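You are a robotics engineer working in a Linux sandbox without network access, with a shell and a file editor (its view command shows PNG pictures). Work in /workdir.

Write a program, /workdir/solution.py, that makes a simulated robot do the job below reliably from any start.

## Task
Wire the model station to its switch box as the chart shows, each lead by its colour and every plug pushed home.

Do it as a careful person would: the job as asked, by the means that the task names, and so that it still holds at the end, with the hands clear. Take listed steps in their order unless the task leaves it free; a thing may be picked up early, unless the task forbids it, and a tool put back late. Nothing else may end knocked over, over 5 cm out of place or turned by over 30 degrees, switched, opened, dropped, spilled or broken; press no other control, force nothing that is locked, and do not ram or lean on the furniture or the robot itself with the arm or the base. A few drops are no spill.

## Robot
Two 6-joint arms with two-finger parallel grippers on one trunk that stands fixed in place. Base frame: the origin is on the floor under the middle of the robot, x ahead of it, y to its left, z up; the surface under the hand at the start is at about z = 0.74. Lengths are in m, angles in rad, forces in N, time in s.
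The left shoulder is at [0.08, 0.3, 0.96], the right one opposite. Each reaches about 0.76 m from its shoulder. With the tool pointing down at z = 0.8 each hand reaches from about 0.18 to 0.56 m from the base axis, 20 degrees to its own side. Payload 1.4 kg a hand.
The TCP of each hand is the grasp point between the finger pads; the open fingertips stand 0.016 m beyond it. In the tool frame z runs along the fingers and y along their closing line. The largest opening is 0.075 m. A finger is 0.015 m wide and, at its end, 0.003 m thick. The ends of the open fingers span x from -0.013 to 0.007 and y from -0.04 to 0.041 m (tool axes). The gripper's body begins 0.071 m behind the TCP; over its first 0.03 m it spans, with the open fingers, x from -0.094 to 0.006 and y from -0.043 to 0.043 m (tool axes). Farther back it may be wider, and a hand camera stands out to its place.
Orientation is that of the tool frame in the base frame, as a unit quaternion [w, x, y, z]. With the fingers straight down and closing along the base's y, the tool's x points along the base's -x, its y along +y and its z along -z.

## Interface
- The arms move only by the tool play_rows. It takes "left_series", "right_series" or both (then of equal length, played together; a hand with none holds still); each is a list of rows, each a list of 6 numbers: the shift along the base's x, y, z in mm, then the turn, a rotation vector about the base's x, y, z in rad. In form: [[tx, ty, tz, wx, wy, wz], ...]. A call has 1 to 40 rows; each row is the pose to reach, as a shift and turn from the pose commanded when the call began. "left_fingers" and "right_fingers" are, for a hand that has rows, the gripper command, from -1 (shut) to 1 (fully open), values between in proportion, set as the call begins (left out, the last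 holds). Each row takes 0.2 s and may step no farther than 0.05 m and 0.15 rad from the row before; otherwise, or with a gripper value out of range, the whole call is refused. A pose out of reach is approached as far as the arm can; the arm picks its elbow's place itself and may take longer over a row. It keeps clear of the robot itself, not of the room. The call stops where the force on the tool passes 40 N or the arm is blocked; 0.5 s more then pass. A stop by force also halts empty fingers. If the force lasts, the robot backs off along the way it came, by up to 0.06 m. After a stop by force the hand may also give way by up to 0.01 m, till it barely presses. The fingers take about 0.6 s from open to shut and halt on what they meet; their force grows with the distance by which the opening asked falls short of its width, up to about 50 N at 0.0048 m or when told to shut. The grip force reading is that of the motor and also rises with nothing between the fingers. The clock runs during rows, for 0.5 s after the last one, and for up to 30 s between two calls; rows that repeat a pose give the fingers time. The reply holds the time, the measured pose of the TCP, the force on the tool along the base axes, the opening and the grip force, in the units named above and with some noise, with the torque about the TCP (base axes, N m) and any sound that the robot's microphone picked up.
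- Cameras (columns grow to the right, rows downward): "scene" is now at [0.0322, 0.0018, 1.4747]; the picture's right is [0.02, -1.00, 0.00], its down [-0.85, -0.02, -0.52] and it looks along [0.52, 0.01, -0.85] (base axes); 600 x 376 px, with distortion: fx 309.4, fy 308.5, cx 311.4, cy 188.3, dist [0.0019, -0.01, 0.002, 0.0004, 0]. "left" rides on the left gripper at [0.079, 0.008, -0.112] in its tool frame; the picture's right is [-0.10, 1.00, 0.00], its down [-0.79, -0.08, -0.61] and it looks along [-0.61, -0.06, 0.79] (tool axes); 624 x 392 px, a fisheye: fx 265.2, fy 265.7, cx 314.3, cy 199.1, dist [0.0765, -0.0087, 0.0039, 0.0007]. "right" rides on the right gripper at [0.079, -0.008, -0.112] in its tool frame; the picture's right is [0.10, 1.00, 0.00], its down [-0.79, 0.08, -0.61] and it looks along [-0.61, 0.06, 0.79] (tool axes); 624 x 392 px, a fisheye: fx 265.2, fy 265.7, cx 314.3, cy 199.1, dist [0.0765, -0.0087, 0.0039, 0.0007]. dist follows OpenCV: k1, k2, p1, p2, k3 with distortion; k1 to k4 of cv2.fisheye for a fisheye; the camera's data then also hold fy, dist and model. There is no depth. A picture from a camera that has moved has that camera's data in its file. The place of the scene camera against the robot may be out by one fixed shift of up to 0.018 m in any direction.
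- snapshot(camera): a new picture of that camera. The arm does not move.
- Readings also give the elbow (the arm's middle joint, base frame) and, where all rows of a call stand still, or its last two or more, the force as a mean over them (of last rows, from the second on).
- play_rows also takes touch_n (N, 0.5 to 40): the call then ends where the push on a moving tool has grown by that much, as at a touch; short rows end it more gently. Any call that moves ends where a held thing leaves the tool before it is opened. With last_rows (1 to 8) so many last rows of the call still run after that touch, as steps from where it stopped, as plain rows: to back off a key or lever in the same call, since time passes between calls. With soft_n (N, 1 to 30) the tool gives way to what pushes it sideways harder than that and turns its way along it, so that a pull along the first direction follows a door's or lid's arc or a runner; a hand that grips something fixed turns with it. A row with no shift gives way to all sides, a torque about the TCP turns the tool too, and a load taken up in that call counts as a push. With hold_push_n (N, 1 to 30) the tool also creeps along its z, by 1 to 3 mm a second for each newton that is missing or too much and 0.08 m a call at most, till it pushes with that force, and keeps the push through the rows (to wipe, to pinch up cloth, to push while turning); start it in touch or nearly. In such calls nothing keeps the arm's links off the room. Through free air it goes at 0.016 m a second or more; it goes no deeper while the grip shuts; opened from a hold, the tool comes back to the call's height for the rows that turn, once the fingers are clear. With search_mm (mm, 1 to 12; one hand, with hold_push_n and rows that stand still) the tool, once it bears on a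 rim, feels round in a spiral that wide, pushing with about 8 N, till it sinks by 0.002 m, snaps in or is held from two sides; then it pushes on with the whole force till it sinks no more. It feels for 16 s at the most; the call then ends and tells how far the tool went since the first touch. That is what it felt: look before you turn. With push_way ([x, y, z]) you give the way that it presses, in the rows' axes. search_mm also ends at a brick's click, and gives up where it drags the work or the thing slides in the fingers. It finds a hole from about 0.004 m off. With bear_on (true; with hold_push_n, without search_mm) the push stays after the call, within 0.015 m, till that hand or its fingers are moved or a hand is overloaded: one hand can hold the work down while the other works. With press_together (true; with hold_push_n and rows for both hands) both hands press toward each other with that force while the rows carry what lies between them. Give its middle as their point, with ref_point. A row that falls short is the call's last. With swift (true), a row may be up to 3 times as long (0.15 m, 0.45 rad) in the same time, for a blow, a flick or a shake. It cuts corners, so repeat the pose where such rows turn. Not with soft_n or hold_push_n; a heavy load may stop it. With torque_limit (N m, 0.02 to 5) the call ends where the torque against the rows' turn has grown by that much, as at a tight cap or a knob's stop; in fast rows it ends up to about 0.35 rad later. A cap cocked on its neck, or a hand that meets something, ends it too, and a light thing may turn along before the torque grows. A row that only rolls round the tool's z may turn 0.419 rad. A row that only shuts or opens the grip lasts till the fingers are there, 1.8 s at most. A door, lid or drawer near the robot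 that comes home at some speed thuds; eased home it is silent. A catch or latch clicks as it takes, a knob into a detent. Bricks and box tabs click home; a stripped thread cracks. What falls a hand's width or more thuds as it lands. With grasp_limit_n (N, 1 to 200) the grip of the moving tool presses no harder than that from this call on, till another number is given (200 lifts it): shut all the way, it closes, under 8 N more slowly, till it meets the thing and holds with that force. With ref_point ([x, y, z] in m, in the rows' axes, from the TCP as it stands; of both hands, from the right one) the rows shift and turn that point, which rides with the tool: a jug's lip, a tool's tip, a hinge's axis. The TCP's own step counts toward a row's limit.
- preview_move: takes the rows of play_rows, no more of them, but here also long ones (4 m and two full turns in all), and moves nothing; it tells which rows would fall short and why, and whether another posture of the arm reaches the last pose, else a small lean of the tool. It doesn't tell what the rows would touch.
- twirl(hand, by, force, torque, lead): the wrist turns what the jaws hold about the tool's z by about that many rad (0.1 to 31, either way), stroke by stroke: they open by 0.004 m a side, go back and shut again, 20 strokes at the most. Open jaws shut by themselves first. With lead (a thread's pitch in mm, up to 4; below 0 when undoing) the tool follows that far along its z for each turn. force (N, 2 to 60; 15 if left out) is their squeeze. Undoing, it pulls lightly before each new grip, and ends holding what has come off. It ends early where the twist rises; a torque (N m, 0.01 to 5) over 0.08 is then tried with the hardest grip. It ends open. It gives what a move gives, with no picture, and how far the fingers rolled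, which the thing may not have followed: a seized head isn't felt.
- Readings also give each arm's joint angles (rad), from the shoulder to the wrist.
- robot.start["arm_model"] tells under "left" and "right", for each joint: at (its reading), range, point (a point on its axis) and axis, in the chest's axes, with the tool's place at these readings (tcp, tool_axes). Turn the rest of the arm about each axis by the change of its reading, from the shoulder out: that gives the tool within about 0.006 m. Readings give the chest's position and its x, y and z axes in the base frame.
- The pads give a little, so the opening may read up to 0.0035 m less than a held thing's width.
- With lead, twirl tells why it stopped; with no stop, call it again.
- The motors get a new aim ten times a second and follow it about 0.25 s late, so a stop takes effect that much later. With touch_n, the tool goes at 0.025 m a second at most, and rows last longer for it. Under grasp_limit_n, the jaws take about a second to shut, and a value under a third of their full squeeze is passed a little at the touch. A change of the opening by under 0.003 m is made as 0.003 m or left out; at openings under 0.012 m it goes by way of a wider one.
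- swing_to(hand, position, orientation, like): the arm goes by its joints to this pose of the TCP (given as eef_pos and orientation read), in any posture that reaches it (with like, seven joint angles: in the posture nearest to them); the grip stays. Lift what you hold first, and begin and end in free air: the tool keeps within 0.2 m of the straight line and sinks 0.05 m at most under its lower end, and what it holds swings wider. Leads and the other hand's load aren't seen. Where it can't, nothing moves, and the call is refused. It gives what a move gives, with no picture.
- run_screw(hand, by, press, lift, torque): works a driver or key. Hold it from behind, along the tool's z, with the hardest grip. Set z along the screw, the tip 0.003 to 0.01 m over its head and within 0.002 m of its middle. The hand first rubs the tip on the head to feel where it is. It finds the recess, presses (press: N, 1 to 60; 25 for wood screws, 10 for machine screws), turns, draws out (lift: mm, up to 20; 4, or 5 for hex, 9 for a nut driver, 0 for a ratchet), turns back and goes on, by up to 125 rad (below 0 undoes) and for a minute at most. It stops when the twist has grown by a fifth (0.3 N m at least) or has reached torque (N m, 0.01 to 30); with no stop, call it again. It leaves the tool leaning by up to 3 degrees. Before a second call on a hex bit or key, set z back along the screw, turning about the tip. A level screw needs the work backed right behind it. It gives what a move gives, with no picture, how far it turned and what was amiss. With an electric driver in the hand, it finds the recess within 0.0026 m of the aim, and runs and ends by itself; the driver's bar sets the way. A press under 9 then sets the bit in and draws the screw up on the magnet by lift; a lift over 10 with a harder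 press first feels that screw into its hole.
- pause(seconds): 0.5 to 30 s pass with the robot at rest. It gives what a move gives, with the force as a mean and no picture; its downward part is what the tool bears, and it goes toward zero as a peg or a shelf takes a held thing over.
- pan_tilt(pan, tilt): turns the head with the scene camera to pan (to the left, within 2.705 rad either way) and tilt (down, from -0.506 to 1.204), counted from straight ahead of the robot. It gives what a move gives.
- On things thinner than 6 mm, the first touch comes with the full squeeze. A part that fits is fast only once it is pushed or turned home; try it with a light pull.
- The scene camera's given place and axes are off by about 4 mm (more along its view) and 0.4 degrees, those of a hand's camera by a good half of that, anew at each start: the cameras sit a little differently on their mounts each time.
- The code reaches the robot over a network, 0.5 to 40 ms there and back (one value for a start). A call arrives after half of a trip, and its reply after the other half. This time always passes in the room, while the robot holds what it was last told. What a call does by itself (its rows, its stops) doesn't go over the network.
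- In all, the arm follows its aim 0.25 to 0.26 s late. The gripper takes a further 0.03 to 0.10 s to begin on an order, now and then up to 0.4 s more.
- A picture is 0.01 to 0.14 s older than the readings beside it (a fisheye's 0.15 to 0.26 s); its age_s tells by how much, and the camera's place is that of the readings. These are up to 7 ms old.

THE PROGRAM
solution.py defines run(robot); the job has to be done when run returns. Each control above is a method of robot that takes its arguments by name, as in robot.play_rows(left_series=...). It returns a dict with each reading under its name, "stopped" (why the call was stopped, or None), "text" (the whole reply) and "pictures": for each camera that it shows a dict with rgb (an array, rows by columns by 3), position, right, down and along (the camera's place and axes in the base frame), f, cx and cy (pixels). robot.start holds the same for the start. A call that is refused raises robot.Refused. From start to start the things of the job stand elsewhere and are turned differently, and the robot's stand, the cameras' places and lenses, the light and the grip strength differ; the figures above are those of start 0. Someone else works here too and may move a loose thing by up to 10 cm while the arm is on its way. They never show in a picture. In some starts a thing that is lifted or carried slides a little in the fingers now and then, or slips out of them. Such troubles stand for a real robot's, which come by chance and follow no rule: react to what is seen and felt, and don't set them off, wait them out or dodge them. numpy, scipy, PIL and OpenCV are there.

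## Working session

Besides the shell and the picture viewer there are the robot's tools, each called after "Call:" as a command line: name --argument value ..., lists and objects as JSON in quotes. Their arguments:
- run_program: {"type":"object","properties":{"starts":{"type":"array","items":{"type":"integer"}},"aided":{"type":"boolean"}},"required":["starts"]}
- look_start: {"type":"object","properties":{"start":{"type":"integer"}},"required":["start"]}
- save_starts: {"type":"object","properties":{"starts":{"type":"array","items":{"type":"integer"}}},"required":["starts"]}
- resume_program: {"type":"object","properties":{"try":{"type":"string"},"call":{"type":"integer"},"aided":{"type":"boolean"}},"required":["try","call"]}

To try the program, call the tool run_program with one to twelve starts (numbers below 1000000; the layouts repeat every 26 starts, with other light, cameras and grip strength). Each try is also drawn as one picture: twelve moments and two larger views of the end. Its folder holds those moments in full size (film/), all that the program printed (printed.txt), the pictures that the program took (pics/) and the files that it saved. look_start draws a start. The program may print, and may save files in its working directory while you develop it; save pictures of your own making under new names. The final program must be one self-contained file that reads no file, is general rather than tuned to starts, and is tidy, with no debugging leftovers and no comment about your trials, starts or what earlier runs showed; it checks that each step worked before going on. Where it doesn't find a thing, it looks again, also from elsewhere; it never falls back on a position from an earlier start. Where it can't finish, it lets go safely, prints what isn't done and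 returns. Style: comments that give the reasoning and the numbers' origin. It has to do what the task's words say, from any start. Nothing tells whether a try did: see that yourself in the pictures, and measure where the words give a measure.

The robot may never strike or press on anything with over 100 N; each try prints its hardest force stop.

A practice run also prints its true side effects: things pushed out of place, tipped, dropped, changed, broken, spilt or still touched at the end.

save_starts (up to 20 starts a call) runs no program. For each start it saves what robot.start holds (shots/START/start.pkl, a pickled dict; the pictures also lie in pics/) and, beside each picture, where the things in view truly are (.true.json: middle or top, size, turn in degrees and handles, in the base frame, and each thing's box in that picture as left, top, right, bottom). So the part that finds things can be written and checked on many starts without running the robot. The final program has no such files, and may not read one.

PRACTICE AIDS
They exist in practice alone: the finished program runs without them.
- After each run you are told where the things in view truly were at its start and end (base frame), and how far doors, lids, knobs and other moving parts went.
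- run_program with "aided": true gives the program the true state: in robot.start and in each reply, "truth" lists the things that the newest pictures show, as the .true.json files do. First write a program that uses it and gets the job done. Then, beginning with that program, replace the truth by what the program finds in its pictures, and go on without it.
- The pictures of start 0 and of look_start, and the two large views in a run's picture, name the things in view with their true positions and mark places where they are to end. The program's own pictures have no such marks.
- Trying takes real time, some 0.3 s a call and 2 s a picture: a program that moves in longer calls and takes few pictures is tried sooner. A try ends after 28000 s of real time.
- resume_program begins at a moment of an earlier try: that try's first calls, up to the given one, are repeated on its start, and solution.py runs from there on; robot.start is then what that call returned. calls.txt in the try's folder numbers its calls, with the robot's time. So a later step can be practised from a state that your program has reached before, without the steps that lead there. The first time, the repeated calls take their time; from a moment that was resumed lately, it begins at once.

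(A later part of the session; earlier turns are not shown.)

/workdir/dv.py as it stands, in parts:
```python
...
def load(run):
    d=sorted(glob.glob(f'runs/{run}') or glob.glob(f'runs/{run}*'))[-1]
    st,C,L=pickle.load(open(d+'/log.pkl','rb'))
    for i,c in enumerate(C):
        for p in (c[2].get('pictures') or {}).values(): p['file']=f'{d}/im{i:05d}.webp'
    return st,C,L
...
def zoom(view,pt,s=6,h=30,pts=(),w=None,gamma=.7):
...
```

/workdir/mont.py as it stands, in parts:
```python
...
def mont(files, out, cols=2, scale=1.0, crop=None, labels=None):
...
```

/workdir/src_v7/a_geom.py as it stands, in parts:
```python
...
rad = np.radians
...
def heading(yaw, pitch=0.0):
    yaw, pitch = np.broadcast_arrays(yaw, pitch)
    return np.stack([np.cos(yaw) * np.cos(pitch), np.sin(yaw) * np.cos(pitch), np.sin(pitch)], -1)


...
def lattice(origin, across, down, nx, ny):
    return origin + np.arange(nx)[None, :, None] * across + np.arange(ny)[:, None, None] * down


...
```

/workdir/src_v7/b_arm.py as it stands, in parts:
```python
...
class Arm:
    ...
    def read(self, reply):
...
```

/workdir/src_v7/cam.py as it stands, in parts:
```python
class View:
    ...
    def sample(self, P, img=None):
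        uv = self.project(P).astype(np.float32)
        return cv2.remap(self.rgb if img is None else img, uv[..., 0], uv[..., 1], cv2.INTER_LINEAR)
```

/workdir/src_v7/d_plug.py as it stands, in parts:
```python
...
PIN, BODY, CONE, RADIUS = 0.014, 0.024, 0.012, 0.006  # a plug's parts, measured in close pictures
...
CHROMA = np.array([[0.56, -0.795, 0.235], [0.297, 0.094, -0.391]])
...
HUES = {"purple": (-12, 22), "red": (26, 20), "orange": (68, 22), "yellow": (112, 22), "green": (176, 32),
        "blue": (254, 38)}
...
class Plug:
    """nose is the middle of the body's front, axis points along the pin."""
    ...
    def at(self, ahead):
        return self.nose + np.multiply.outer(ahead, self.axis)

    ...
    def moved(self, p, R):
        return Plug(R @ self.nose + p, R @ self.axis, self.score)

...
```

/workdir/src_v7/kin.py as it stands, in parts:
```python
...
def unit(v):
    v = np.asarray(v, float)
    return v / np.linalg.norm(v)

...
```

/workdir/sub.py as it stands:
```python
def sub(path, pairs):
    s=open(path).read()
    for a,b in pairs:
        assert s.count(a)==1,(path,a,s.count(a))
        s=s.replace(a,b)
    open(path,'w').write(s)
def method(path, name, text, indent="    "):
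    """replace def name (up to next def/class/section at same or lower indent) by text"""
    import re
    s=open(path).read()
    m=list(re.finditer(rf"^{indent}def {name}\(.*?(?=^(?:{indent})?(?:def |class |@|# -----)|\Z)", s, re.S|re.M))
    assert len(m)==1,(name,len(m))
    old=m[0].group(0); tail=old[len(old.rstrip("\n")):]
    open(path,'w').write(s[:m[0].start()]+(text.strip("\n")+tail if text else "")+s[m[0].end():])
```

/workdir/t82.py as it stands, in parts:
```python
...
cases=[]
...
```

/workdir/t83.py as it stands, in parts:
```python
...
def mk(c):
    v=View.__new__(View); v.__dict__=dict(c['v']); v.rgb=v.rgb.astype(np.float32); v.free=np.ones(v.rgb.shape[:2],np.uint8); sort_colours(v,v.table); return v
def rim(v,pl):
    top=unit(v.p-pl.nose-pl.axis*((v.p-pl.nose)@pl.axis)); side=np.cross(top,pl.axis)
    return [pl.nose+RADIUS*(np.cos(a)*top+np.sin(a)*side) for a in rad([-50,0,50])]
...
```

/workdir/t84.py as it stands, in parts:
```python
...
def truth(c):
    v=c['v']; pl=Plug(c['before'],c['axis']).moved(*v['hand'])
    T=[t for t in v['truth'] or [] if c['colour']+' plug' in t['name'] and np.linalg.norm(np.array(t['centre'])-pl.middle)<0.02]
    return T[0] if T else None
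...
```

View /workdir/v/a.png

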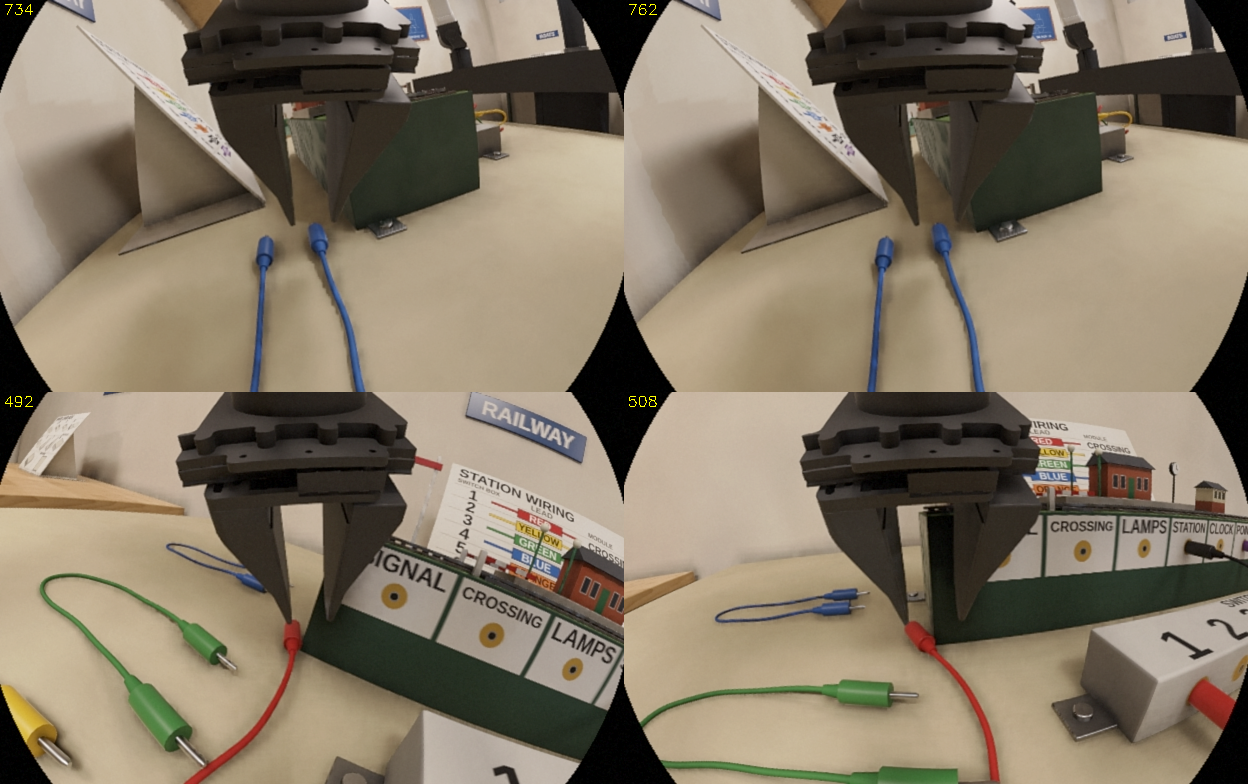

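```bash
cd /workdir && cat > t101.py <<'E'
import re,glob,sys
import numpy as np
rows=[]
for d in sorted(glob.glob('runs/02[0-9]_*')):
    e=None
    for s in open(d+'/dev.txt'):
        m=re.match(r'(\d+) grip \(.*?\) \w+ \w+ (\w+) \S+ \[(.*?)\]',s)
        if m: part=m[2]; tilt=float(m[3].split()[0]); lean=float(m[3].split()[1]); e=None
        m=re.match(r'(\d+) plug \[(.*?)\] \[(.*?)\] (\S+) (\S+)',s)
        if m: e=float(m[4]); sc=float(m[5]); x=float(m[2].split()[0]); pitch=float(m[3].split()[1])
        m=re.match(r'(\d+) down \[(.*?)\]',s)
        if m and e is not None: rows.append((tilt,lean,e,float(m[2].split()[2]),sc,x,pitch))
R=np.array(rows); print(len(R))
for lo,hi in ((-10,8),(8,28),(28,45)):
    print('tilt',lo,hi)
    for a,b in ((-20,-8),(-8,-5),(-5,-3),(-3,-1),(-1,1),(1,3),(3,5),(5,20)):
        m=(R[:,0]>=lo)&(R[:,0]<hi)&(R[:,2]>=a)&(R[:,2]<b)&(R[:,3]<12)
        if m.sum(): print('  ',a,b,m.sum(),R[m,2].mean().round(1),'down',np.median(R[m,3]).round(1),R[m,3].std().round(1),'x',R[m,5].mean().round(2))
m=abs(R[:,6])>9
print(R[m][:,[0,2,3,4,6]].round(1).tolist())
E
python t101.py
```

```text
605
tilt -10 8
   -20 -8 1 -10.5 down 8.5 0.0 x 0.58
   -8 -5 2 -6.1 down 1.6 2.0 x 0.46
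   -5 -3 2 -3.7 down 2.9 1.6 x 0.43
   -3 -1 7 -2.2 down 1.2 1.4 x 0.36
   -1 1 24 0.1 down 0.1 2.0 x 0.33
   1 3 32 2.0 down -2.2 1.8 x 0.33
   3 5 15 4.1 down -3.1 1.5 x 0.36
   5 20 1 5.7 down -3.3 0.0 x 0.29
tilt 8 28
   -20 -8 1 -9.5 down 2.1 0.0 x 0.63
   -8 -5 6 -5.7 down 0.2 1.9 x 0.59
   -5 -3 13 -4.0 down 3.1 1.0 x 0.49
   -3 -1 33 -1.7 down 2.2 1.0 x 0.38
   -1 1 32 -0.1 down 1.2 1.3 x 0.32
   1 3 6 1.6 down -0.6 1.0 x 0.28
   5 20 4 11.8 down -4.4 3.2 x 0.42
tilt 28 45
   -20 -8 3 -11.3 down 6.0 0.9 x 0.64
   -8 -5 13 -6.2 down 3.8 2.2 x 0.54
   -5 -3 38 -3.8 down 3.6 1.5 x 0.4
   -3 -1 229 -1.9 down 2.7 1.2 x 0.38
   -1 1 128 -0.3 down 1.2 1.2 x 0.38
   1 3 9 1.6 down 1.3 1.2 x 0.29
   3 5 4 3.8 down -0.4 1.1 x 0.53
   5 20 1 5.0 down -4.4 0.0 x 0.59
[[35.0, -2.2, 4.9, 0.7, 12.6], [35.0, -0.9, 2.2, 0.9, -19.6], [35.0, -2.1, 4.9, 0.9, -11.8], [7.0, -0.2, 3.6, 1.0, -9.4], [35.0, -1.6, 0.6, 0.9, -12.4], [35.0, -0.3, 0.5, 0.9, -9.9], [-7.0, 0.5, 0.2, 0.9, -9.2], [0.0, -0.8, 3.1, 0.7, -22.3], [35.0, -1.6, 1.2, 0.9, -10.9], [35.0, -0.8, 0.4, 0.6, -15.9], [35.0, -0.2, 0.4, 0.9, -20.0], [15.0, 12.0, 0.7, 0.7, -18.6], [31.0, -1.9, 12.7, 0.9, -17.0], [35.0, -1.2, 2.1, 0.9, -14.4], [35.0, -1.8, 1.9, 0.9, -17.8], [35.0, -2.4, 1.5, 0.9, -10.8], [35.0, -1.3, 3.2, 0.9, -11.7], [35.0, -1.0, 1.0, 1.0, -10.1], [-7.0, -0.1, 0.1, 0.9, -11.6], [35.0, 0.6, -0.2, 1.0, 9.1], [35.0, -2.8, 4.1, 0.6, 10.8], [35.0, 0.1, 0.7, 0.9, -9.7]]
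```

```bash
cd /workdir && ./part.sh 022_start123 265 330 "spot|options" 130 | head -14; ./part.sh 022_start123 415 530 "spot|options|push" 130 | head -20;  grep -E "grip|touch|nose|^!" runs/022_start123/dev.txt | awk '$1>900 && $1<1100' | cut -c1-140; cat t81.py | head -20; sed -n '/^def find_held/,/^def [a-z]/p' src/d_plug.py
```

```text
266 eased [14.1 -1.1 0.2] 0.011 : snap 2.7
270 grip (black 1) black right body 0.008 [35.0 0.0 0.0] True [0.353 -0.328 0.746] -34 (0 0 0 0 0 0) 
272 hover [0.353 -0.329 0.746] [0.830 -0.557 0.000] 0.945
274 plug [0.353 -0.330 0.745] [-34.5 5.4] -1.466 0.883 
281 down [-0.638 -0.134 0.965] [-2.5 1.5 10.4]
STOP 282 ['stopped in row 4 (right hand): the force on the tool passed its limit at 41 N (the readings are from after the stop); t
284 held [-0.009 -0.000 0.021] [-0.816 -0.000 0.577] 0.010
301 touch [0.6 -16.8 -0.7] [-6.8 -2.6 0.5]
302 nose [-0.009 -0.000 0.021] [-0.008 -0.000 0.023] 10 True 
314 poke [0.000 0.000] [-0.7 -2.1 -0.6] [1.7 -1.7 -0.4] [1.7 -1.7 -0.4] 0.892 [-5.7 -2.3 0.2]
325 poke [0.000 0.000] [-0.965 -0.340 -0.059] [2.0 -1.9 -0.2] [2.3 -2.7 0.1] 0.892 [-9.4 0.6 1.5]
!415 black1: the pin does not find the hole
415 bed (black 1) ([0.348 -0.274 0.746] 30) 1.553
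436 grip (black 1) black right body 0.008 [35.0 0.0 0.0] True [0.349 -0.273 0.746] 4 (0 0 0 0 7 7) 
438 hover [0.348 -0.273 0.746] [0.998 0.050 -0.000] 0.871
440 plug [0.347 -0.274 0.746] [2.6 6.7] -0.971 0.783 
447 down [0.084 0.025 0.874] [-1.6 -1.7 6.9]
449 held [-0.010 0.000 0.020] [-0.817 0.000 0.576] 0.011
465 touch [0.1 -16.9 -0.5] [-6.7 -0.7 -0.2]
466 nose [-0.010 0.000 0.020] [-0.014 -0.000 0.017] 10 True 
478 poke [0.000 0.000] [-0.294 -0.628 -0.247] [0.774 -0.636 -0.204] [0.774 -0.636 -0.204] 0.843 [-6.8 -2.1 -0.2]
488 poke [0.500 1.000] [-1.9 0.1 -1.0] [0.487 -0.603 -0.053] [0.487 -0.603 -0.053] 0.843 [-4.3 -1.2 -0.3]
498 poke [0.5 1.5] [0.2 0.3 1.4] [0.886 -0.126 0.494] [0.886 -0.126 0.494] 0.843 [-5.9 -0.6 -0.7]
508 poke [1.5 0.0] [-0.5 1.2 -0.5] [0.664 -0.932 -0.292] [0.664 -0.932 -0.292] 0.843 [-9.1 -1.7 0.8]
519 poke [-1.0 1.5] [0.1 -1.9 1.7] [3.7 -3.2 2.4] [5.4 -4.1 2.5] 0.843 [-11.0 0.1 1.9]
526 eased [14.4 -3.0 6.7] 0.011 : snap 11.1
530 grip (orange 0) orange right body 0.008 [0.0 0.0 -10.0] True [0.256 -0.426 0.746] 90 (0 0 1 1 0 0) hoist
917 grip (yellow 1) yellow left body 0.008 [40.0 0.0 0.0] True [0.4045 0.1752 0.7460] 19 (0 0 2 3 0 0) 
943 touch [-1.0 -15.5 -3.9] [-6.7 -0.8 0.8]
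944 nose [-0.0097 0.0000 0.0223] [-0.0072 -0.0009 0.0271] 12 True 
1062 grip (yellow 1) green left body 0.008 [0.0000 0.0000 0.0000] False [0.2873 0.1354 0.7460] 9 (2 4 5 8 8 8) 
1090 grip (yellow 1) yellow left body 0.008 [35.0 0.0 0.0] True [0.3500 0.1782 0.7460] 3 (0 0 1 2 0 0) 
# held pictures with overlay: RUN call...
from dv import *
ims=[];labs=[]
for a in sys.argv[1:]:
    run,*calls=a.split(':')
    st,C,L=load(run)
    for c in calls:
        H=[l for l in L if l[0]=='held' and l[3]<=int(c)][-1]
        l=[l for l in L if l[0]=='view' and l[3]==H[3]][0]
        v=logview(C,l)
        p,R=v.hand
        pl=Plug(H[4],H[5]).moved(p,R)
        ims.append(zoom(v,pl.nose,4,45,[pl.nose,pl.at(PIN)],60)); labs.append(f"{run[-2:]} {H[3]} {H[1]}")
mont(ims,'v/a.png',3,1,labels=labs)
def find_held(view, colour, plug):
    """Moves a held plug across its axis, and pitches it, until its rims fit the picture of that hand's camera."""
    logs = np.log(view.shares + 0.1)
    # The fingers' shade and the face's sheen wash the colour out. What is left of its hue counts, and that every
    # lead is dark in at least one channel.
    own = -logs.max(-1) if colour == "black" else 1.5 * logs @ (heading(rad(HUES[colour][0]))[:2] @ CHROMA)
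    own = (own - np.log(view.shares.min(-1) + 0.3)).astype(np.float32)
    back = view.p - plug.nose
    top = unit(back - plug.axis * (back @ plug.axis))
    side = np.cross(top, plug.axis)

    def edges(image, middles, arc):
        """Inside less outside along rims, arc degrees to each side of the top."""
        angles = rad(np.linspace(-arc, arc, 31))[:, None]
        out = np.cos(angles) * top + np.sin(angles) * side
        return np.subtract(*(view.sample(image, middles[:, None] + (RADIUS + off) * out) for off in (-0.0008, 0.0008)))

    # The fingers keep it centred to about a millimetre, and hide its front rim from about 50 degrees on.
    noses = lattice(plug.nose - 0.00125 * side - 0.006 * top, 0.00025 * side, 0.00025 * top, 11, 49).reshape(-1, 3)
    front = edges(own, noses, 50)
    beyond = view.sample(view.maps[colour], noses[:, None] + np.linspace(0.008, 0.01, 5)[:, None] * top)
    nose = noses[np.argmax((np.tanh(front / 0.2) + 0.3 * front).mean(1) - beyond.mean(1))]
    if -unit(back) @ plug.axis < np.cos(rad(28)):  # only from nearly behind does the rear rim show plainly
        return Plug(nose, plug.axis)
    pitches = np.arange(-12, 26)
    axes = heading(plug.yaw, plug.pitch + rad(pitches))
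    rear = np.tanh(np.linalg.norm(edges(logs, nose - (BODY + 0.0005) * axes, 150), axis=-1) / 0.4).mean(1)
    best = np.argmax(rear - (pitches / 80) ** 2)
    return Plug(nose, axes[best] if abs(pitches[best]) > 2 else plug.axis)  # the pitch errs by about a degree
```

```bash
cd /workdir && python t81.py 022_start123:302:310:466:474:944:952 022_start120:954:962 022_start107:448; grep -E "poke" runs/022_start123/dev.txt | awk '($1>300 && $1<420)||($1>940 && $1<1050)' | cut -c1-110
```

```text
314 poke [0.0000 0.0000] [-0.7 -2.1 -0.6] [1.7 -1.7 -0.4] [1.7 -1.7 -0.4] 0.8922 [-5.7 -2.3 0.2]
325 poke [0.0000 0.0000] [-0.9654 -0.3405 -0.0593] [2.0 -1.9 -0.2] [2.3 -2.7 0.1] 0.8922 [-9.4 0.6 1.5]
336 poke [0.5000 1.0000] [-0.1 1.6 1.8] [1.9 0.0 1.0] [2.3 -0.8 0.9] 0.8922 [-10.7 0.4 1.5]
347 poke [0.5000 -1.0000] [-1.3 1.0 -1.3] [1.9 -0.9 -1.3] [2.2 -1.7 -1.5] 0.8922 [-12.5 -5.2 2.6]
358 poke [-0.5 1.5] [-1.3 -1.6 0.3] [1.9 -1.2 1.1] [2.3 -1.7 1.1] 0.8922 [-10.6 -0.9 1.0]
369 poke [0.0 1.5] [-0.2 -0.0 2.2] [2.0 -1.8 1.1] [2.2 -2.4 1.1] 0.8922 [-9.4 0.8 1.3]
380 poke [-0.5 -2.0] [-1.2 -1.4 -2.7] [2.0 -1.3 -2.1] [2.1 -2.3 -2.0] 0.8922 [-10.4 0.2 0.4]
391 poke [1.0000 0.0000] [0.9 2.3 0.7] [1.9 -0.1 0.3] [2.1 -1.0 0.6] 0.8922 [-10.2 -0.4 0.7]
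402 poke [0.0 -1.5] [0.1 -0.3 -1.4] [2.1 -0.9 -0.7] [2.0 -1.4 -0.7] 0.8922 [-8.7 -2.2 -0.5]
413 poke [0.0000 1.0000] [0.0 1.1 1.2] [2.1 -1.2 0.1] [2.2 -1.9 0.0] 0.8922 [-10.4 -1.3 1.1]
956 poke [0.0000 0.0000] [-0.5913 -0.5777 -0.9393] [-0.5 -0.9 -1.9] [-0.5 -0.9 -1.9] -0.1412 [-7.0 -0.3 1.5]
966 poke [0.0000 1.0000] [-0.4826 0.3675 0.7474] [-0.5779 0.1944 -0.3690] [-0.5779 0.1944 -0.3690] -0.1412 [-5
976 poke [1.0000 -1.0000] [-1.7 2.0 -1.3] [-0.5 0.8 -2.8] [-0.5 0.8 -2.8] -0.1412 [-7.7 1.9 -0.6]
986 poke [-1.0 1.5] [-0.4 -1.5 1.8] [-0.4110 -0.8939 -0.5273] [-0.4110 -0.8939 -0.5273] -0.1412 [-9.8 2.1 -0.1
996 poke [0.0 -2.0] [-1.4 -0.2 -2.6] [-0.6 0.2 -4.2] [-0.6 0.2 -4.2] -0.1412 [-6.6 0.5 -1.7]
1006 poke [0.5 2.0] [-0.8 0.4 1.1] [-0.4479 0.1003 0.1182] [-0.4479 0.1003 0.1182] -0.1412 [-8.1 1.1 1.2]
1016 poke [-1.5 0.0] [-0.7 -1.0 -0.5] [-0.5 -2.2 -2.2] [-0.5 -2.2 -2.2] -0.1412 [-7.5 1.7 1.4]
1026 poke [0.5 3.0] [-1.2 -0.3 2.3] [-0.3 0.5 1.4] [-0.3 0.5 1.4] -0.1412 [-7.5 -0.1 0.3]
1036 poke [1.5 0.0] [-0.7 1.5 -0.9] [-0.5 1.4 -1.9] [-0.5 1.4 -1.9] -0.1412 [-3.5 -0.7 0.1]
1046 poke [2.0 1.5] [-0.4 2.5 0.4] [-0.4 1.9 -0.6] [-0.4 1.9 -0.6] -0.1412 [-8.7 -0.3 0.9]
```

View /workdir/v/a.png

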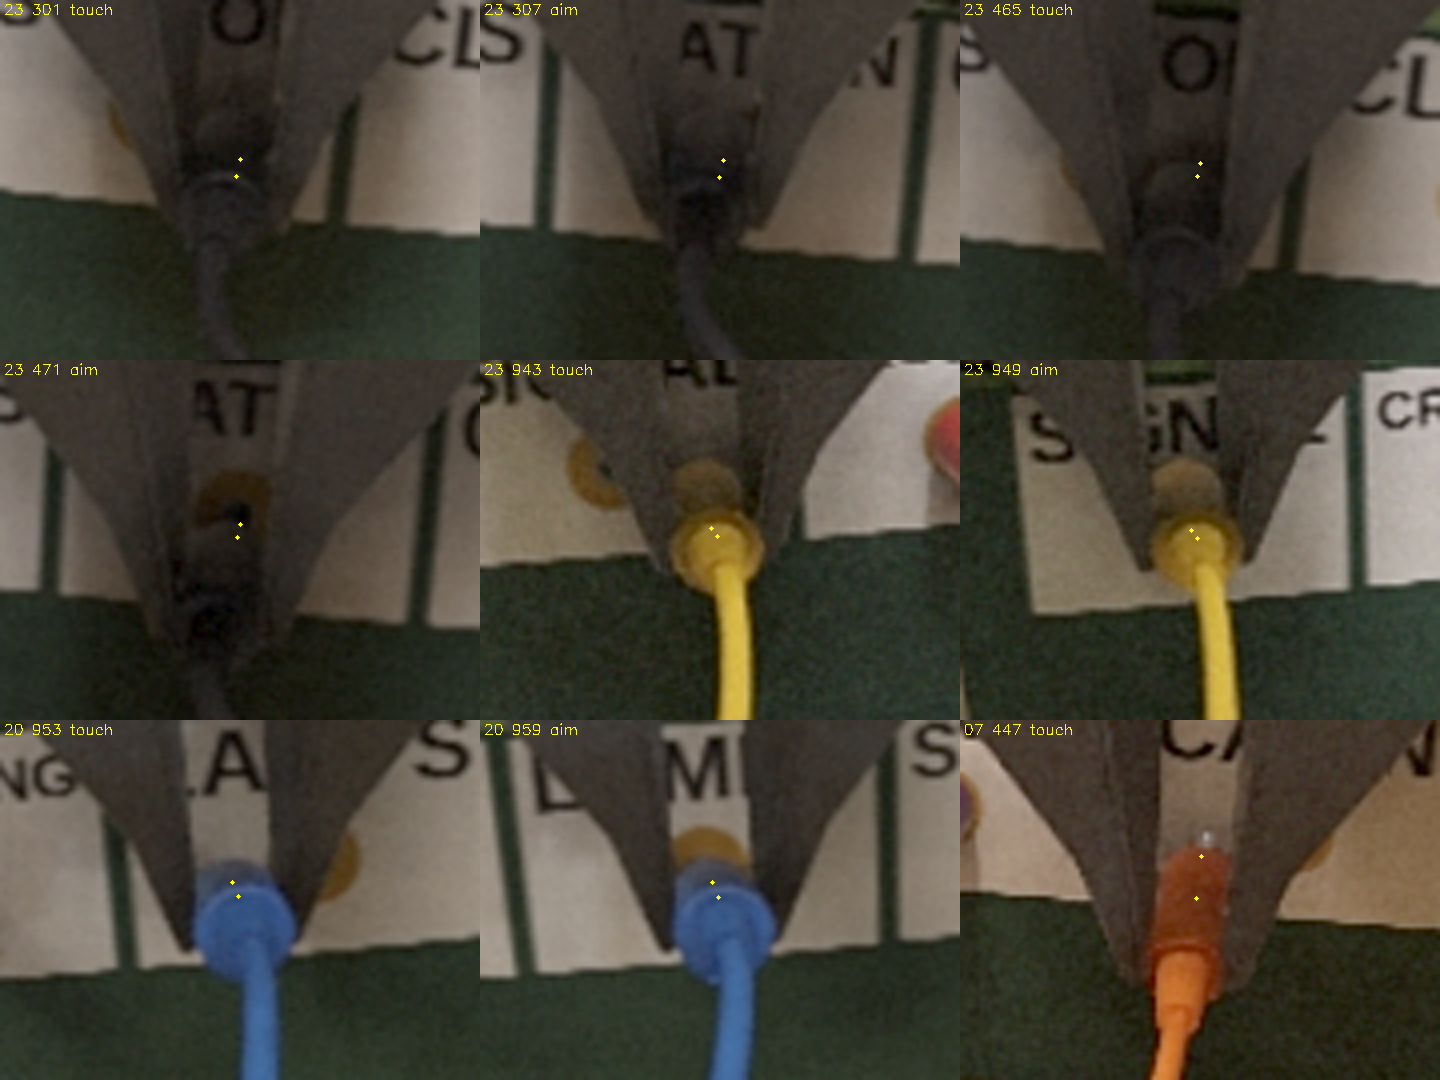

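```bash
cd /workdir && ls -t *.pkl /tmp/*.pkl 2>/dev/null | head; for f in t82 t83 t84 t85; do echo "## $f"; cat $f.py | head -32; done
```

```text
/tmp/rp_021_start94_56.pkl
/tmp/rp_021_start23_56.pkl
/tmp/rp_021_start25_56.pkl
poses.pkl
/tmp/rp_020_start38_471.pkl
/tmp/rp_020_start32_386.pkl
/tmp/rp_020_start60_432.pkl
touch.pkl
t71.pkl
/tmp/r1.pkl
## t82
# collect touch cases
from dv import *
import re
cases=[]
for d in sorted(glob.glob('runs/019_*')+glob.glob('runs/02[0-9]_*')):
    run=d[5:]
    try: st,C,L=load(run)
    except Exception as e: print(run,e); continue
    lines=open(d+'/dev.txt').read().split('\n')
    V={l[3]:l for l in L if l[0]=='view'}
    for H in [l for l in L if l[0]=='held' and l[1]=='touch']:
        k=[i for i,s in enumerate(lines) if s.startswith(f"{H[3]+1} nose")]
        if not k: continue
        k=k[0]
        a=re.findall(r'\[([^\]]*)\]',lines[k]); before=np.array(a[0].split(),float)
        pokes=[];ok=None
        for s in lines[k+1:]:
            if ' poke ' in s: pokes.append([np.array(x.split(),float) for x in re.findall(r'\[([^\]]*)\]',s)])
            elif ' push ' in s: ok=True;break
            elif s.startswith('!') or ' grip ' in s: ok=False;break
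        try: v=logview(C,V[H[3]])
        except Exception as e: continue
        touch=np.array(re.findall(r'\[([^\]]*)\]',lines[k-1])[0].split(),float) if ' touch ' in lines[k-1] else None
        u=np.round(v.project(Plug(before,H[5]).moved(*v.hand).nose)).astype(int)
        v.rgb=v.rgb.astype(np.uint8); del v.maps, v.shares, v.tone, v.clutter, v.free
        x0,y0=u[0]-60,u[1]-60
        v.rgb=v.rgb[y0:y0+120,x0:x0+120].copy(); v.c=v.c-[x0,y0]
        cases.append(dict(run=run,call=H[3],colour=H[2],before=before,after=H[4],axis=H[5],v=v.__dict__,pokes=pokes,ok=ok,touch=touch))
pickle.dump(cases,open('touch.pkl','wb')); print(len(cases))
for c in cases:
    if len(c['pokes'])>2 or np.linalg.norm(c['after']-c['before'])>0.004:
        print(c['run'],c['call'],c['colour'],((c['after']-c['before'])*1000).round(1),c['touch'],len(c['pokes']),c['ok'],c['pokes'][-1][3] if c['pokes'] else '')
## t83
from dv import *
cases=pickle.load(open('touch.pkl','rb'))
def mk(c):
    v=View.__new__(View); v.__dict__=dict(c['v']); v.rgb=v.rgb.astype(np.float32); v.free=np.ones(v.rgb.shape[:2],np.uint8); sort_colours(v,v.table); return v
def rim(v,pl):
    top=unit(v.p-pl.nose-pl.axis*((v.p-pl.nose)@pl.axis)); side=np.cross(top,pl.axis)
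    return [pl.nose+RADIUS*(np.cos(a)*top+np.sin(a)*side) for a in rad([-50,0,50])]
if __name__=='__main__':
    sel=[c for c in cases if len(c['pokes'])>2]
    ims=[];labs=[]
    for c in sel:
        v=mk(c); pl=Plug(c['after'],c['axis']).moved(*v.hand)
        ims.append(zoom(v,Plug(c['before'],c['axis']).moved(*v.hand).nose,4,36,rim(v,pl),30)); labs.append(f"{c['run'][-2:]} {c['call']} p{len(c['pokes'])}")
    mont(ims,'v/a.png',6,1,labels=labs)
## t84
from t83 import *
def truth(c):
    v=c['v']; pl=Plug(c['before'],c['axis']).moved(*v['hand'])
    T=[t for t in v['truth'] or [] if c['colour']+' plug' in t['name'] and np.linalg.norm(np.array(t['centre'])-pl.middle)<0.02]
    return T[0] if T else None
if __name__=='__main__':
    print(truth(cases[5]))
    R=[]
    for c in cases:
        t=truth(c)
        if t:
            pl=Plug(c['after'],c['axis']).moved(*c['v']['hand'])
            R.append([t['tilt'],np.degrees(pl.pitch),len(c['pokes']),c['pokes'][-1][3][2] if c['pokes'] and c['ok'] else np.nan])
            if abs(t['tilt']-90)>4 or len(c['pokes'])>2: print(c['run'],c['call'],c['colour'],np.round(R[-1],1),t.get('turn'),t.get('yaw'))
    R=np.array(R); print(len(R),np.percentile(R[:,0],[5,25,50,75,95]),np.percentile(R[:,1],[5,25,50,75,95]))
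## t85
from t84 import *
W=dict(chroma=1.5,prior=20,rear=1.0,cap=0.3,cone=0.5,body=0.024,lo=-12,yaw=3)
for a in sys.argv[1:]: k,x=a.split('='); W[k]=float(x)
def find_held(view, colour, plug):
    logs = np.log(view.shares + 0.1)
    own = -logs.max(-1) if colour == "black" else logs @ (CHROMA.T @ heading(rad(HUES[colour][0]))[:2]) * W['chroma']
    own = (own - np.log(view.shares.min(-1) + 0.3)).astype(np.float32)
    top = unit(view.p - plug.nose - plug.axis * ((view.p - plug.nose) @ plug.axis))
    side = np.cross(top, plug.axis)
    def step(image, middles, degrees, radius=RADIUS):
        out = np.cos(rad(degrees))[:, None] * top + np.sin(rad(degrees))[:, None] * side
        return np.subtract(*(view.sample(image, middles[..., None, :] + (radius + d) * out) for d in (-0.0008, 0.0008)))
    aside, higher = np.arange(-0.00125, 0.0013, 0.00025), np.arange(-0.006, 0.0061, 0.00025)
    noses = (plug.nose + aside[:, None, None] * side + higher[:, None] * top).reshape(-1, 3)
    front = np.tanh(step(own, noses, np.arange(-50, 51, 5)) / W['cap']).mean(-1)
    beyond = view.sample(view.maps[colour], noses[:, None] + np.arange(0.008, 0.0105, 0.0005)[:, None] * top).mean(-1)
    nose=noses[np.argmax(front-beyond+0.3*step(own, noses, np.arange(-50, 51, 5)).mean(-1))]
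    pitches = rad(np.arange(W['lo'], 26))
    axes = heading(plug.yaw + rad(np.arange(-W["yaw"],W["yaw"]+.1))[:,None], plug.pitch + pitches)
    edges = step(logs, nose - W['body'] * axes, np.r_[np.arange(-150, 151, 10)])
    rear = np.tanh(np.linalg.norm(edges, axis=-1) / W['cap'] / 2).mean(-1)
    cone=np.mean([np.tanh(step(own, nose-(W['body']+f*CONE)*axes, np.array([-90,90]), 0.0044-0.0018*f)/W['cap']).mean(-1) for f in (0.5,0.7,0.9)]
                 +[np.tanh(step(own, nose-W['body']*axes, np.array([-a,a]))/W['cap']).mean(-1) for a in (110,120,130)],0)
    total = W['rear'] * rear +W['cone']*cone - 0.1 * (pitches / rad(W['prior'])) ** 2
    return Plug(nose, axes.reshape(-1,3)[total.argmax()], front.max())
if __name__=='__main__':
    R=[];ims=[];labs=[]
    t0=time.time()
    for c in cases:
        v=mk(c); t=truth(c)
        g=Plug(c['before'],c['axis']).moved(*v.hand)
        old=Plug(c['after'],c['axis']).moved(*v.hand)
```

```bash
cd /workdir && python - <<'E'
s=open('t82.py').read()
s=s.replace("cases.append(dict(run=run,","ax=np.array(re.findall(r'\\[([^\\]]*)\\]',[x for x in lines[:k] if ' held ' in x][-1])[1].split(),float)\n        cases.append(dict(ax=ax,run=run,")
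s=s[:s.index("for c in cases:\n    if len")]
open('t82.py','w').write(s)
E
time python t82.py
cat > t102.py <<'E'
from t84 import *
W=dict(rear=1.,pit=80,off=0.02,cone=0,arc=150,lin=.3,show=0,cap=.4,gate=28,dead=2,thr=2.5,disc=0)
for a in sys.argv[1:]: k,x=a.split('='); W[k]=float(x)
old_find=find_held
exec(open('fh.py').read())
R=[];ims=[];labs=[]
for c in cases:
    v=mk(c); p,Rr=v.hand
    g=Plug(c['before'],c['ax']).moved(p,Rr); a=Plug(c['after'],c['axis']).moved(p,Rr)
    ray=Rr@((g.nose-v.p)@Rr*[1,0,1]); g.nose=g.nose+ray*((a.nose-g.nose)@g.axis)/(ray@g.axis)
    if not c['pokes']: continue
    tip=a.at(PIN)[2]-c['pokes'][-1][2][2]/1000 if c['ok'] else np.nan
    o,n=old_find(v,c['colour'],g),find_held(v,c['colour'],g)
    t=truth(c)
    R.append([(x.at(PIN)[2]-tip)*1000 for x in (g,o,n)]+[np.degrees(abs(x.pitch))-abs(t['tilt']-90) if t else np.nan for x in (g,o,n)])
    if abs(R[-1][2])>W['thr'] or not c['ok']:
        ims.append(zoom(v,g.nose,4,36,rim(v,n)+rim(v,Plug(n.at(-BODY),n.axis)),26)); labs.append(f"{c['run'][-3:]} {c['call']} {R[-1][2]:.1f} {np.degrees(n.pitch-g.pitch):.0f}")
R=np.array(R)
for k,nm in enumerate(('guess','old','new')): e=R[:,k][~np.isnan(R[:,k])]; q=R[:,3+k][~np.isnan(R[:,3+k])]; print(nm,len(e),'med',np.median(e).round(2),'sd',e.std().round(2),'>1.5',(abs(e)>1.5).sum(),'>2.5',(abs(e)>2.5).sum(),'>4',(abs(e)>4).sum(),'| pitch sd',q.std().round(2),(abs(q)>4).sum()) if k==2 or W['show'] else 0
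if W['show']: mont(ims[:28],'v/a.png',7,1,labels=labs[:28])
E
cat > fh.py <<'E'
def find_held(view, colour, plug):
    logs = np.log(view.shares + 0.1)
    own = -logs.max(-1) if colour == "black" else 1.5 * logs @ (heading(rad(HUES[colour][0]))[:2] @ CHROMA)
    own = (own - np.log(view.shares.min(-1) + 0.3)).astype(np.float32)
    back = view.p - plug.nose
    top = unit(back - plug.axis * (back @ plug.axis))
    side = np.cross(top, plug.axis)

    def edges(image, middles, arc):
        angles = rad(np.linspace(-arc, arc, 31))[:, None]
        out = np.cos(angles) * top + np.sin(angles) * side
        return np.subtract(*(view.sample(image, middles[:, None] + (RADIUS + off) * out) for off in (-0.0008, 0.0008)))

    shifts = lattice(-0.00125 * side - 0.008 * top, 0.00025 * top, 0.00025 * side, 65, 11)
    noses, backs = (shifts + plug.nose).reshape(-1, 3), (shifts + plug.at(-BODY - 0.0005)).reshape(-1, 3)
    front = edges(own, noses, 50)
    beyond = view.sample(view.maps[colour], noses[:, None] + np.linspace(0.008, 0.01, 5)[:, None] * top)
    front = ((np.tanh(front / 0.2) + W['lin'] * front).mean(1) - beyond.mean(1)).reshape(11, 65, 1)
    rear = np.tanh(np.linalg.norm(edges(logs, backs, W['arc']), axis=-1) / W['cap']).mean(1).reshape(11, 1, 65)
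    rises = shifts[0] @ top
    pitches = np.arctan((rises[:, None] - rises) / BODY)
    plain = -unit(back) @ plug.axis > np.cos(rad(W['gate']))
    score = front + W['rear'] * plain * rear - (pitches / rad(W['pit'])) ** 2 - ((rises[:, None] + rises) / 2 / W['off']) ** 2 - 9 * (pitches < rad(-14)) - 9 * (pitches > rad(26))
    a, n, b = np.unravel_index(score.argmax(), score.shape)
    return Plug(plug.nose + shifts[a, n], heading(plug.yaw, plug.pitch + pitches[n, b] * (abs(pitches[n, b]) > rad(W['dead']))))
E
time python t102.py show=1
```

```text
616
guess 606 med -0.71 sd 1.23 >1.5 148 >2.5 33 >4 8 | pitch sd 2.36 12
old 606 med 0.25 sd 0.61 >1.5 24 >2.5 4 >4 0 | pitch sd 1.99 6
new 606 med 0.27 sd 0.81 >1.5 42 >2.5 13 >4 4 | pitch sd 2.03 12
real	0m44.614s
user	0m37.442s
sys	0m6.591s

real	0m8.636s
user	0m8.638s
sys	0m0.061s
```

```bash
cd /workdir && export OMP_NUM_THREADS=1; for a in "rear=.5" "rear=.5 off=.01" "rear=1 off=.01" "rear=1 off=.01 pit=40" "rear=.5 off=.008 pit=40" "rear=1 off=.007 pit=30" "rear=.5 off=.01 pit=60 lin=.1" "rear=1 off=.01 pit=40 lin=0"; do echo -n "$a: "; python t102.py $a; done; python t102.py rear=1 off=.01 pit=40 show=1
```

```text
rear=.5: new 606 med 0.28 sd 0.81 >1.5 42 >2.5 14 >4 4 | pitch sd 2.03 11
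rear=.5 off=.01: new 606 med 0.3 sd 0.99 >1.5 65 >2.5 25 >4 7 | pitch sd 2.7 27
rear=1 off=.01: new 606 med 0.29 sd 0.99 >1.5 63 >2.5 24 >4 7 | pitch sd 2.61 26
rear=1 off=.01 pit=40: new 606 med 0.25 sd 0.76 >1.5 33 >2.5 11 >4 3 | pitch sd 2.08 9
rear=.5 off=.008 pit=40: new 606 med 0.28 sd 0.81 >1.5 43 >2.5 14 >4 5 | pitch sd 2.23 14
rear=1 off=.007 pit=30: new 606 med 0.23 sd 0.74 >1.5 32 >2.5 9 >4 3 | pitch sd 2.11 9
rear=.5 off=.01 pit=60 lin=.1: new 606 med 0.29 sd 0.9 >1.5 53 >2.5 21 >4 6 | pitch sd 2.4 18
rear=1 off=.01 pit=40 lin=0: new 606 med 0.19 sd 0.81 >1.5 46 >2.5 8 >4 2 | pitch sd 2.07 9
guess 606 med -0.71 sd 1.23 >1.5 148 >2.5 33 >4 8 | pitch sd 2.36 12
old 606 med 0.25 sd 0.61 >1.5 24 >2.5 4 >4 0 | pitch sd 1.99 6
new 606 med 0.25 sd 0.76 >1.5 33 >2.5 11 >4 3 | pitch sd 2.08 9
```

View /workdir/v/a.png

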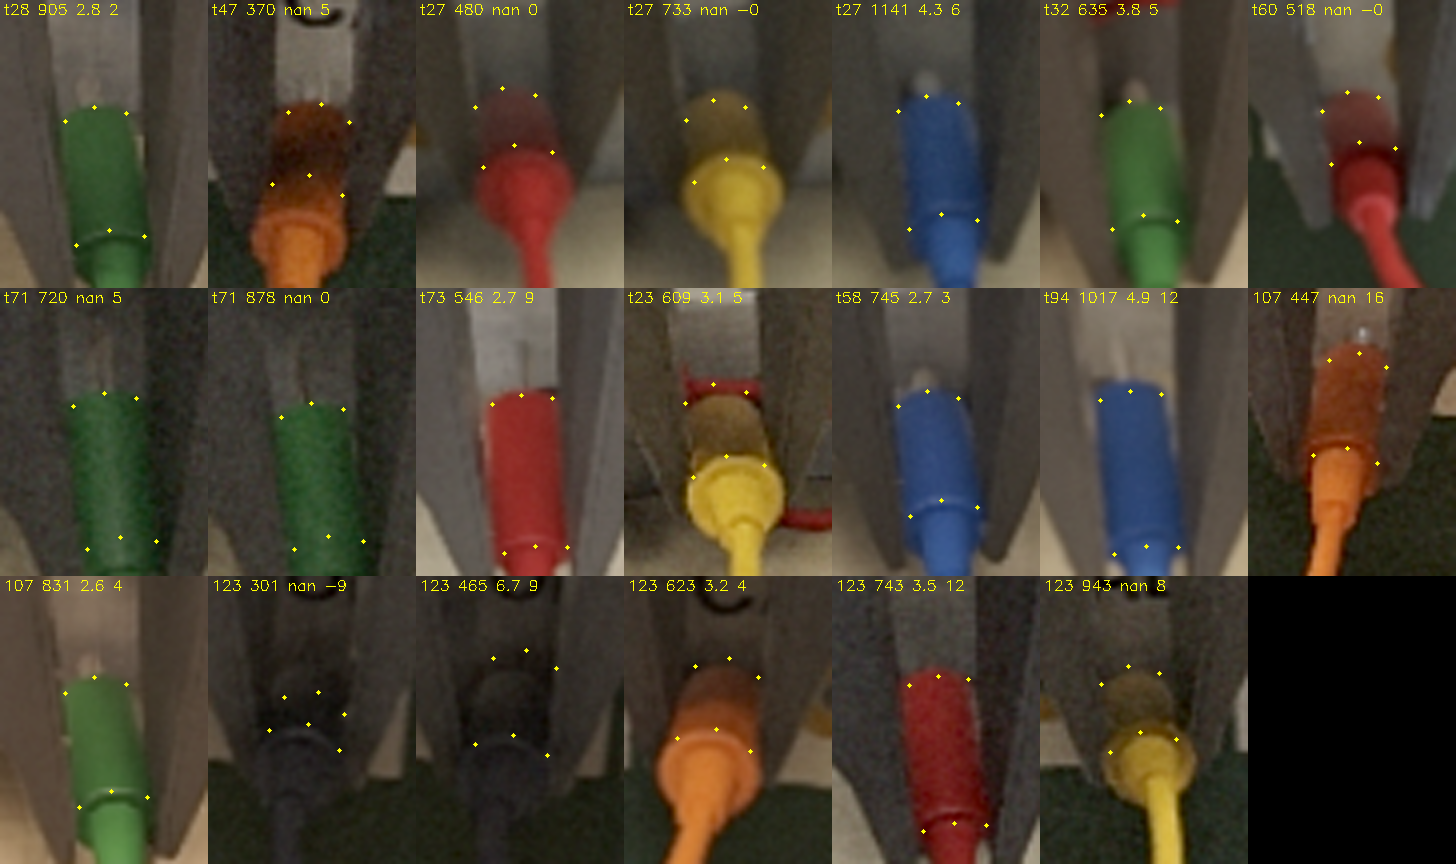

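```bash
cd /workdir && export OMP_NUM_THREADS=1; sed -i "s/(abs(pitches\[n, b\]) > rad(W\['dead'\]))/(plain and abs(pitches[n, b]) > rad(W['dead']))/" fh.py; (for a in "rear=1" "rear=1 off=.01" "rear=1 off=.01 pit=40" "rear=1 off=.02 pit=40" ; do echo "$a: $(python t102.py $a)"; done) & (for a in  "rear=.5 off=.015 pit=60" "rear=2 off=.01 pit=40" "rear=1 off=.015 pit=60 lin=.15" "rear=1 off=.015 pit=60 cap=.25"; do echo "$a: $(python t102.py $a)"; done); wait
```

```text
rear=.5 off=.015 pit=60: new 606 med 0.23 sd 0.64 >1.5 22 >2.5 5 >4 1 | pitch sd 2.04 6
rear=1: new 606 med 0.23 sd 0.66 >1.5 23 >2.5 5 >4 1 | pitch sd 1.95 7
rear=2 off=.01 pit=40: new 606 med 0.21 sd 0.63 >1.5 19 >2.5 4 >4 1 | pitch sd 1.93 6
rear=1 off=.01: new 606 med 0.22 sd 0.64 >1.5 23 >2.5 4 >4 1 | pitch sd 1.94 5
rear=1 off=.015 pit=60 lin=.15: new 606 med 0.23 sd 0.65 >1.5 23 >2.5 4 >4 1 | pitch sd 1.95 7
rear=1 off=.01 pit=40: new 606 med 0.22 sd 0.63 >1.5 20 >2.5 4 >4 1 | pitch sd 2.03 6
rear=1 off=.015 pit=60 cap=.25: new 606 med 0.23 sd 0.65 >1.5 23 >2.5 5 >4 1 | pitch sd 2.04 6
rear=1 off=.02 pit=40: new 606 med 0.24 sd 0.63 >1.5 21 >2.5 4 >4 1 | pitch sd 2.03 7
```

```bash
cd /workdir && python - <<'E'
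from sub import *
method('src/d_plug.py','find_held','''
def find_held(view, colour, plug):
    """Moves a held plug across its axis, and pitches it, until both its rims fit the picture of that hand's camera."""
    logs = np.log(view.shares + 0.1)
    # The fingers' shade and the face's sheen wash the colour out. What is left of its hue counts, and that every
    # lead is dark in at least one channel.
    own = -logs.max(-1) if colour == "black" else 1.5 * logs @ (heading(rad(HUES[colour][0]))[:2] @ CHROMA)
    own = (own - np.log(view.shares.min(-1) + 0.3)).astype(np.float32)
    back = unit(view.p - plug.nose)
    top = unit(back - plug.axis * (back @ plug.axis))
    side = np.cross(top, plug.axis)

    def edges(image, middles, arc):
        """Inside less outside along rims, arc degrees to each side of the top."""
        angles = rad(np.linspace(-arc, arc, 31))[:, None]
        out = np.cos(angles) * top + np.sin(angles) * side
        return np.subtract(*(view.sample(image, middles + (RADIUS + off) * out) for off in (-0.0008, 0.0008)))

    # The fingers keep it centred to about a millimetre, and hide its front rim from about 50 degrees on.
    asides, rises = np.linspace(-0.00125, 0.00125, 11), np.linspace(-0.008, 0.008, 65)
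    noses = (plug.nose + asides[:, None, None] * side + rises[:, None] * top).reshape(-1, 1, 3)
    steps = edges(own, noses, 50)
    beyond = view.sample(view.maps[colour], noses + np.linspace(0.008, 0.01, 5)[:, None] * top)
    front = (np.tanh(steps / 0.2) + 0.3 * steps).mean(1) - beyond.mean(1)
    rear = np.tanh(np.linalg.norm(edges(logs, noses - (BODY + 0.0005) * plug.axis, 150), axis=-1) / 0.4).mean(1)
    plain = -back @ plug.axis > np.cos(rad(28))  # only from nearly behind does the rear rim tell the pitch
    pitches, shifts = np.arctan((rises[:, None] - rises) / BODY), (rises[:, None] + rises) / 2
    score = front.reshape(11, 65, 1) + plain * rear.reshape(11, 1, 65) - 2 * pitches ** 2 - (shifts / 0.01) ** 2
    i, j, k = np.unravel_index(score.argmax(), score.shape)
    pitch = pitches[j, k] if plain and abs(pitches[j, k]) > rad(2) else 0.0  # it errs by about a degree
    return Plug(plug.nose + asides[i] * side + rises[j] * top, heading(plug.yaw, plug.pitch + pitch))
''',indent="")
E
sed -i 's/^old_find=find_held/old_find=find_held/' t102.py; python t102.py rear=1 off=.01 pit=40 show=1
python - <<'E'
import numpy as np,cv2
places = np.stack(np.meshgrid(*[np.arange(-0.007, 0.0071, 0.0005)] * 2), -1)
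for f in (lambda s:np.exp(-s/2)+0.05*np.exp(-s/12), lambda s:np.exp(-s/2)+0.15*np.exp(-((places/[0.002,0.005])**2).sum(-1)/2)):
  for keep in (.9,.95):
    belief=f(((places / [0.0011, 0.0015]) ** 2).sum(-1)); out=[]
    for k in range(12):
        aim = places.reshape(-1, 2)[cv2.GaussianBlur(belief, (0, 0), 2).argmax()]; out.append(tuple((aim*1000).round(1).tolist()))
        belief *= 1 - keep * np.exp(-(np.linalg.norm(places - aim, axis=-1) / 0.0014) ** 4)
    print(out)
import pickle
cs=pickle.load(open('touch.pkl','rb'))
import collections
print(collections.Counter((len(c['pokes']),c['ok']) for c in cs if c['run']>'021'))
print([(len(c['pokes']),c['pokes'][-1][2][1:].round(1).tolist()) for c in cs if c['ok'] and len(c['pokes'])>1 and c['run']>'021'])
E
```

```text
guess 606 med -0.71 sd 1.23 >1.5 148 >2.5 33 >4 8 | pitch sd 2.36 12
old 606 med 0.22 sd 0.64 >1.5 21 >2.5 4 >4 1 | pitch sd 2.06 7
new 606 med 0.22 sd 0.63 >1.5 20 >2.5 4 >4 1 | pitch sd 2.03 6
[(-0.0, -0.0), (-0.0, 1.5), (-0.0, -1.5), (1.5, -0.0), (-1.5, -0.0), (-0.0, 2.5), (-0.0, -2.5), (2.0, 1.5), (-2.0, -1.5), (2.0, -2.0), (-2.0, 2.0), (1.0, 3.5)]
[(-0.0, -0.0), (-0.0, 1.5), (-0.0, -1.5), (1.5, -0.0), (-1.5, -0.0), (0.5, 2.5), (-0.5, -2.5), (1.5, -2.0), (-1.5, 2.0), (2.0, 1.5), (-2.0, -1.5), (-0.5, 4.0)]
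[(-0.0, -0.0), (-0.0, 1.5), (-0.0, -1.5), (1.5, -0.0), (-1.5, -0.0), (-0.0, 3.0), (-0.0, -3.0), (1.5, 2.0), (-1.5, -2.0), (2.0, -2.0), (-2.0, 2.0), (-0.0, 5.0)]
[(-0.0, -0.0), (-0.0, 1.5), (-0.0, -1.5), (1.5, -0.0), (-1.5, -0.0), (-0.0, 3.0), (-0.0, -3.0), (2.0, 2.0), (-2.0, -2.0), (2.0, -2.0), (-2.0, 2.0), (-0.0, 5.5)]
Counter({(1, True): 307, (2, True): 15, (3, True): 4, (5, True): 2, (4, True): 2, (7, True): 2, (10, False): 2, (9, True): 1, (0, False): 1, (1, False): 1})
[(2, [2.0, 0.7]), (9, [2.5, 2.9]), (2, [0.4, 1.7]), (2, [-0.2, 1.6]), (2, [1.1, -0.1]), (3, [0.4, 2.2]), (2, [1.3, 1.1]), (2, [-2.0, 0.6]), (2, [-0.4, 0.8]), (5, [-0.7, 2.0]), (4, [0.5, 2.0]), (3, [-3.7, -2.1]), (7, [-1.3, 1.0]), (2, [0.9, 2.4]), (2, [-1.2, -1.8]), (2, [-1.8, 0.1]), (3, [-0.5, -2.9]), (2, [-0.5, 0.6]), (2, [-1.2, 1.7]), (5, [-3.2, 2.4]), (2, [-1.4, 1.3]), (7, [-0.2, 3.1]), (2, [-2.1, -0.4]), (3, [-1.1, 1.5]), (4, [-1.2, -1.4]), (2, [1.9, 0.7])]
```

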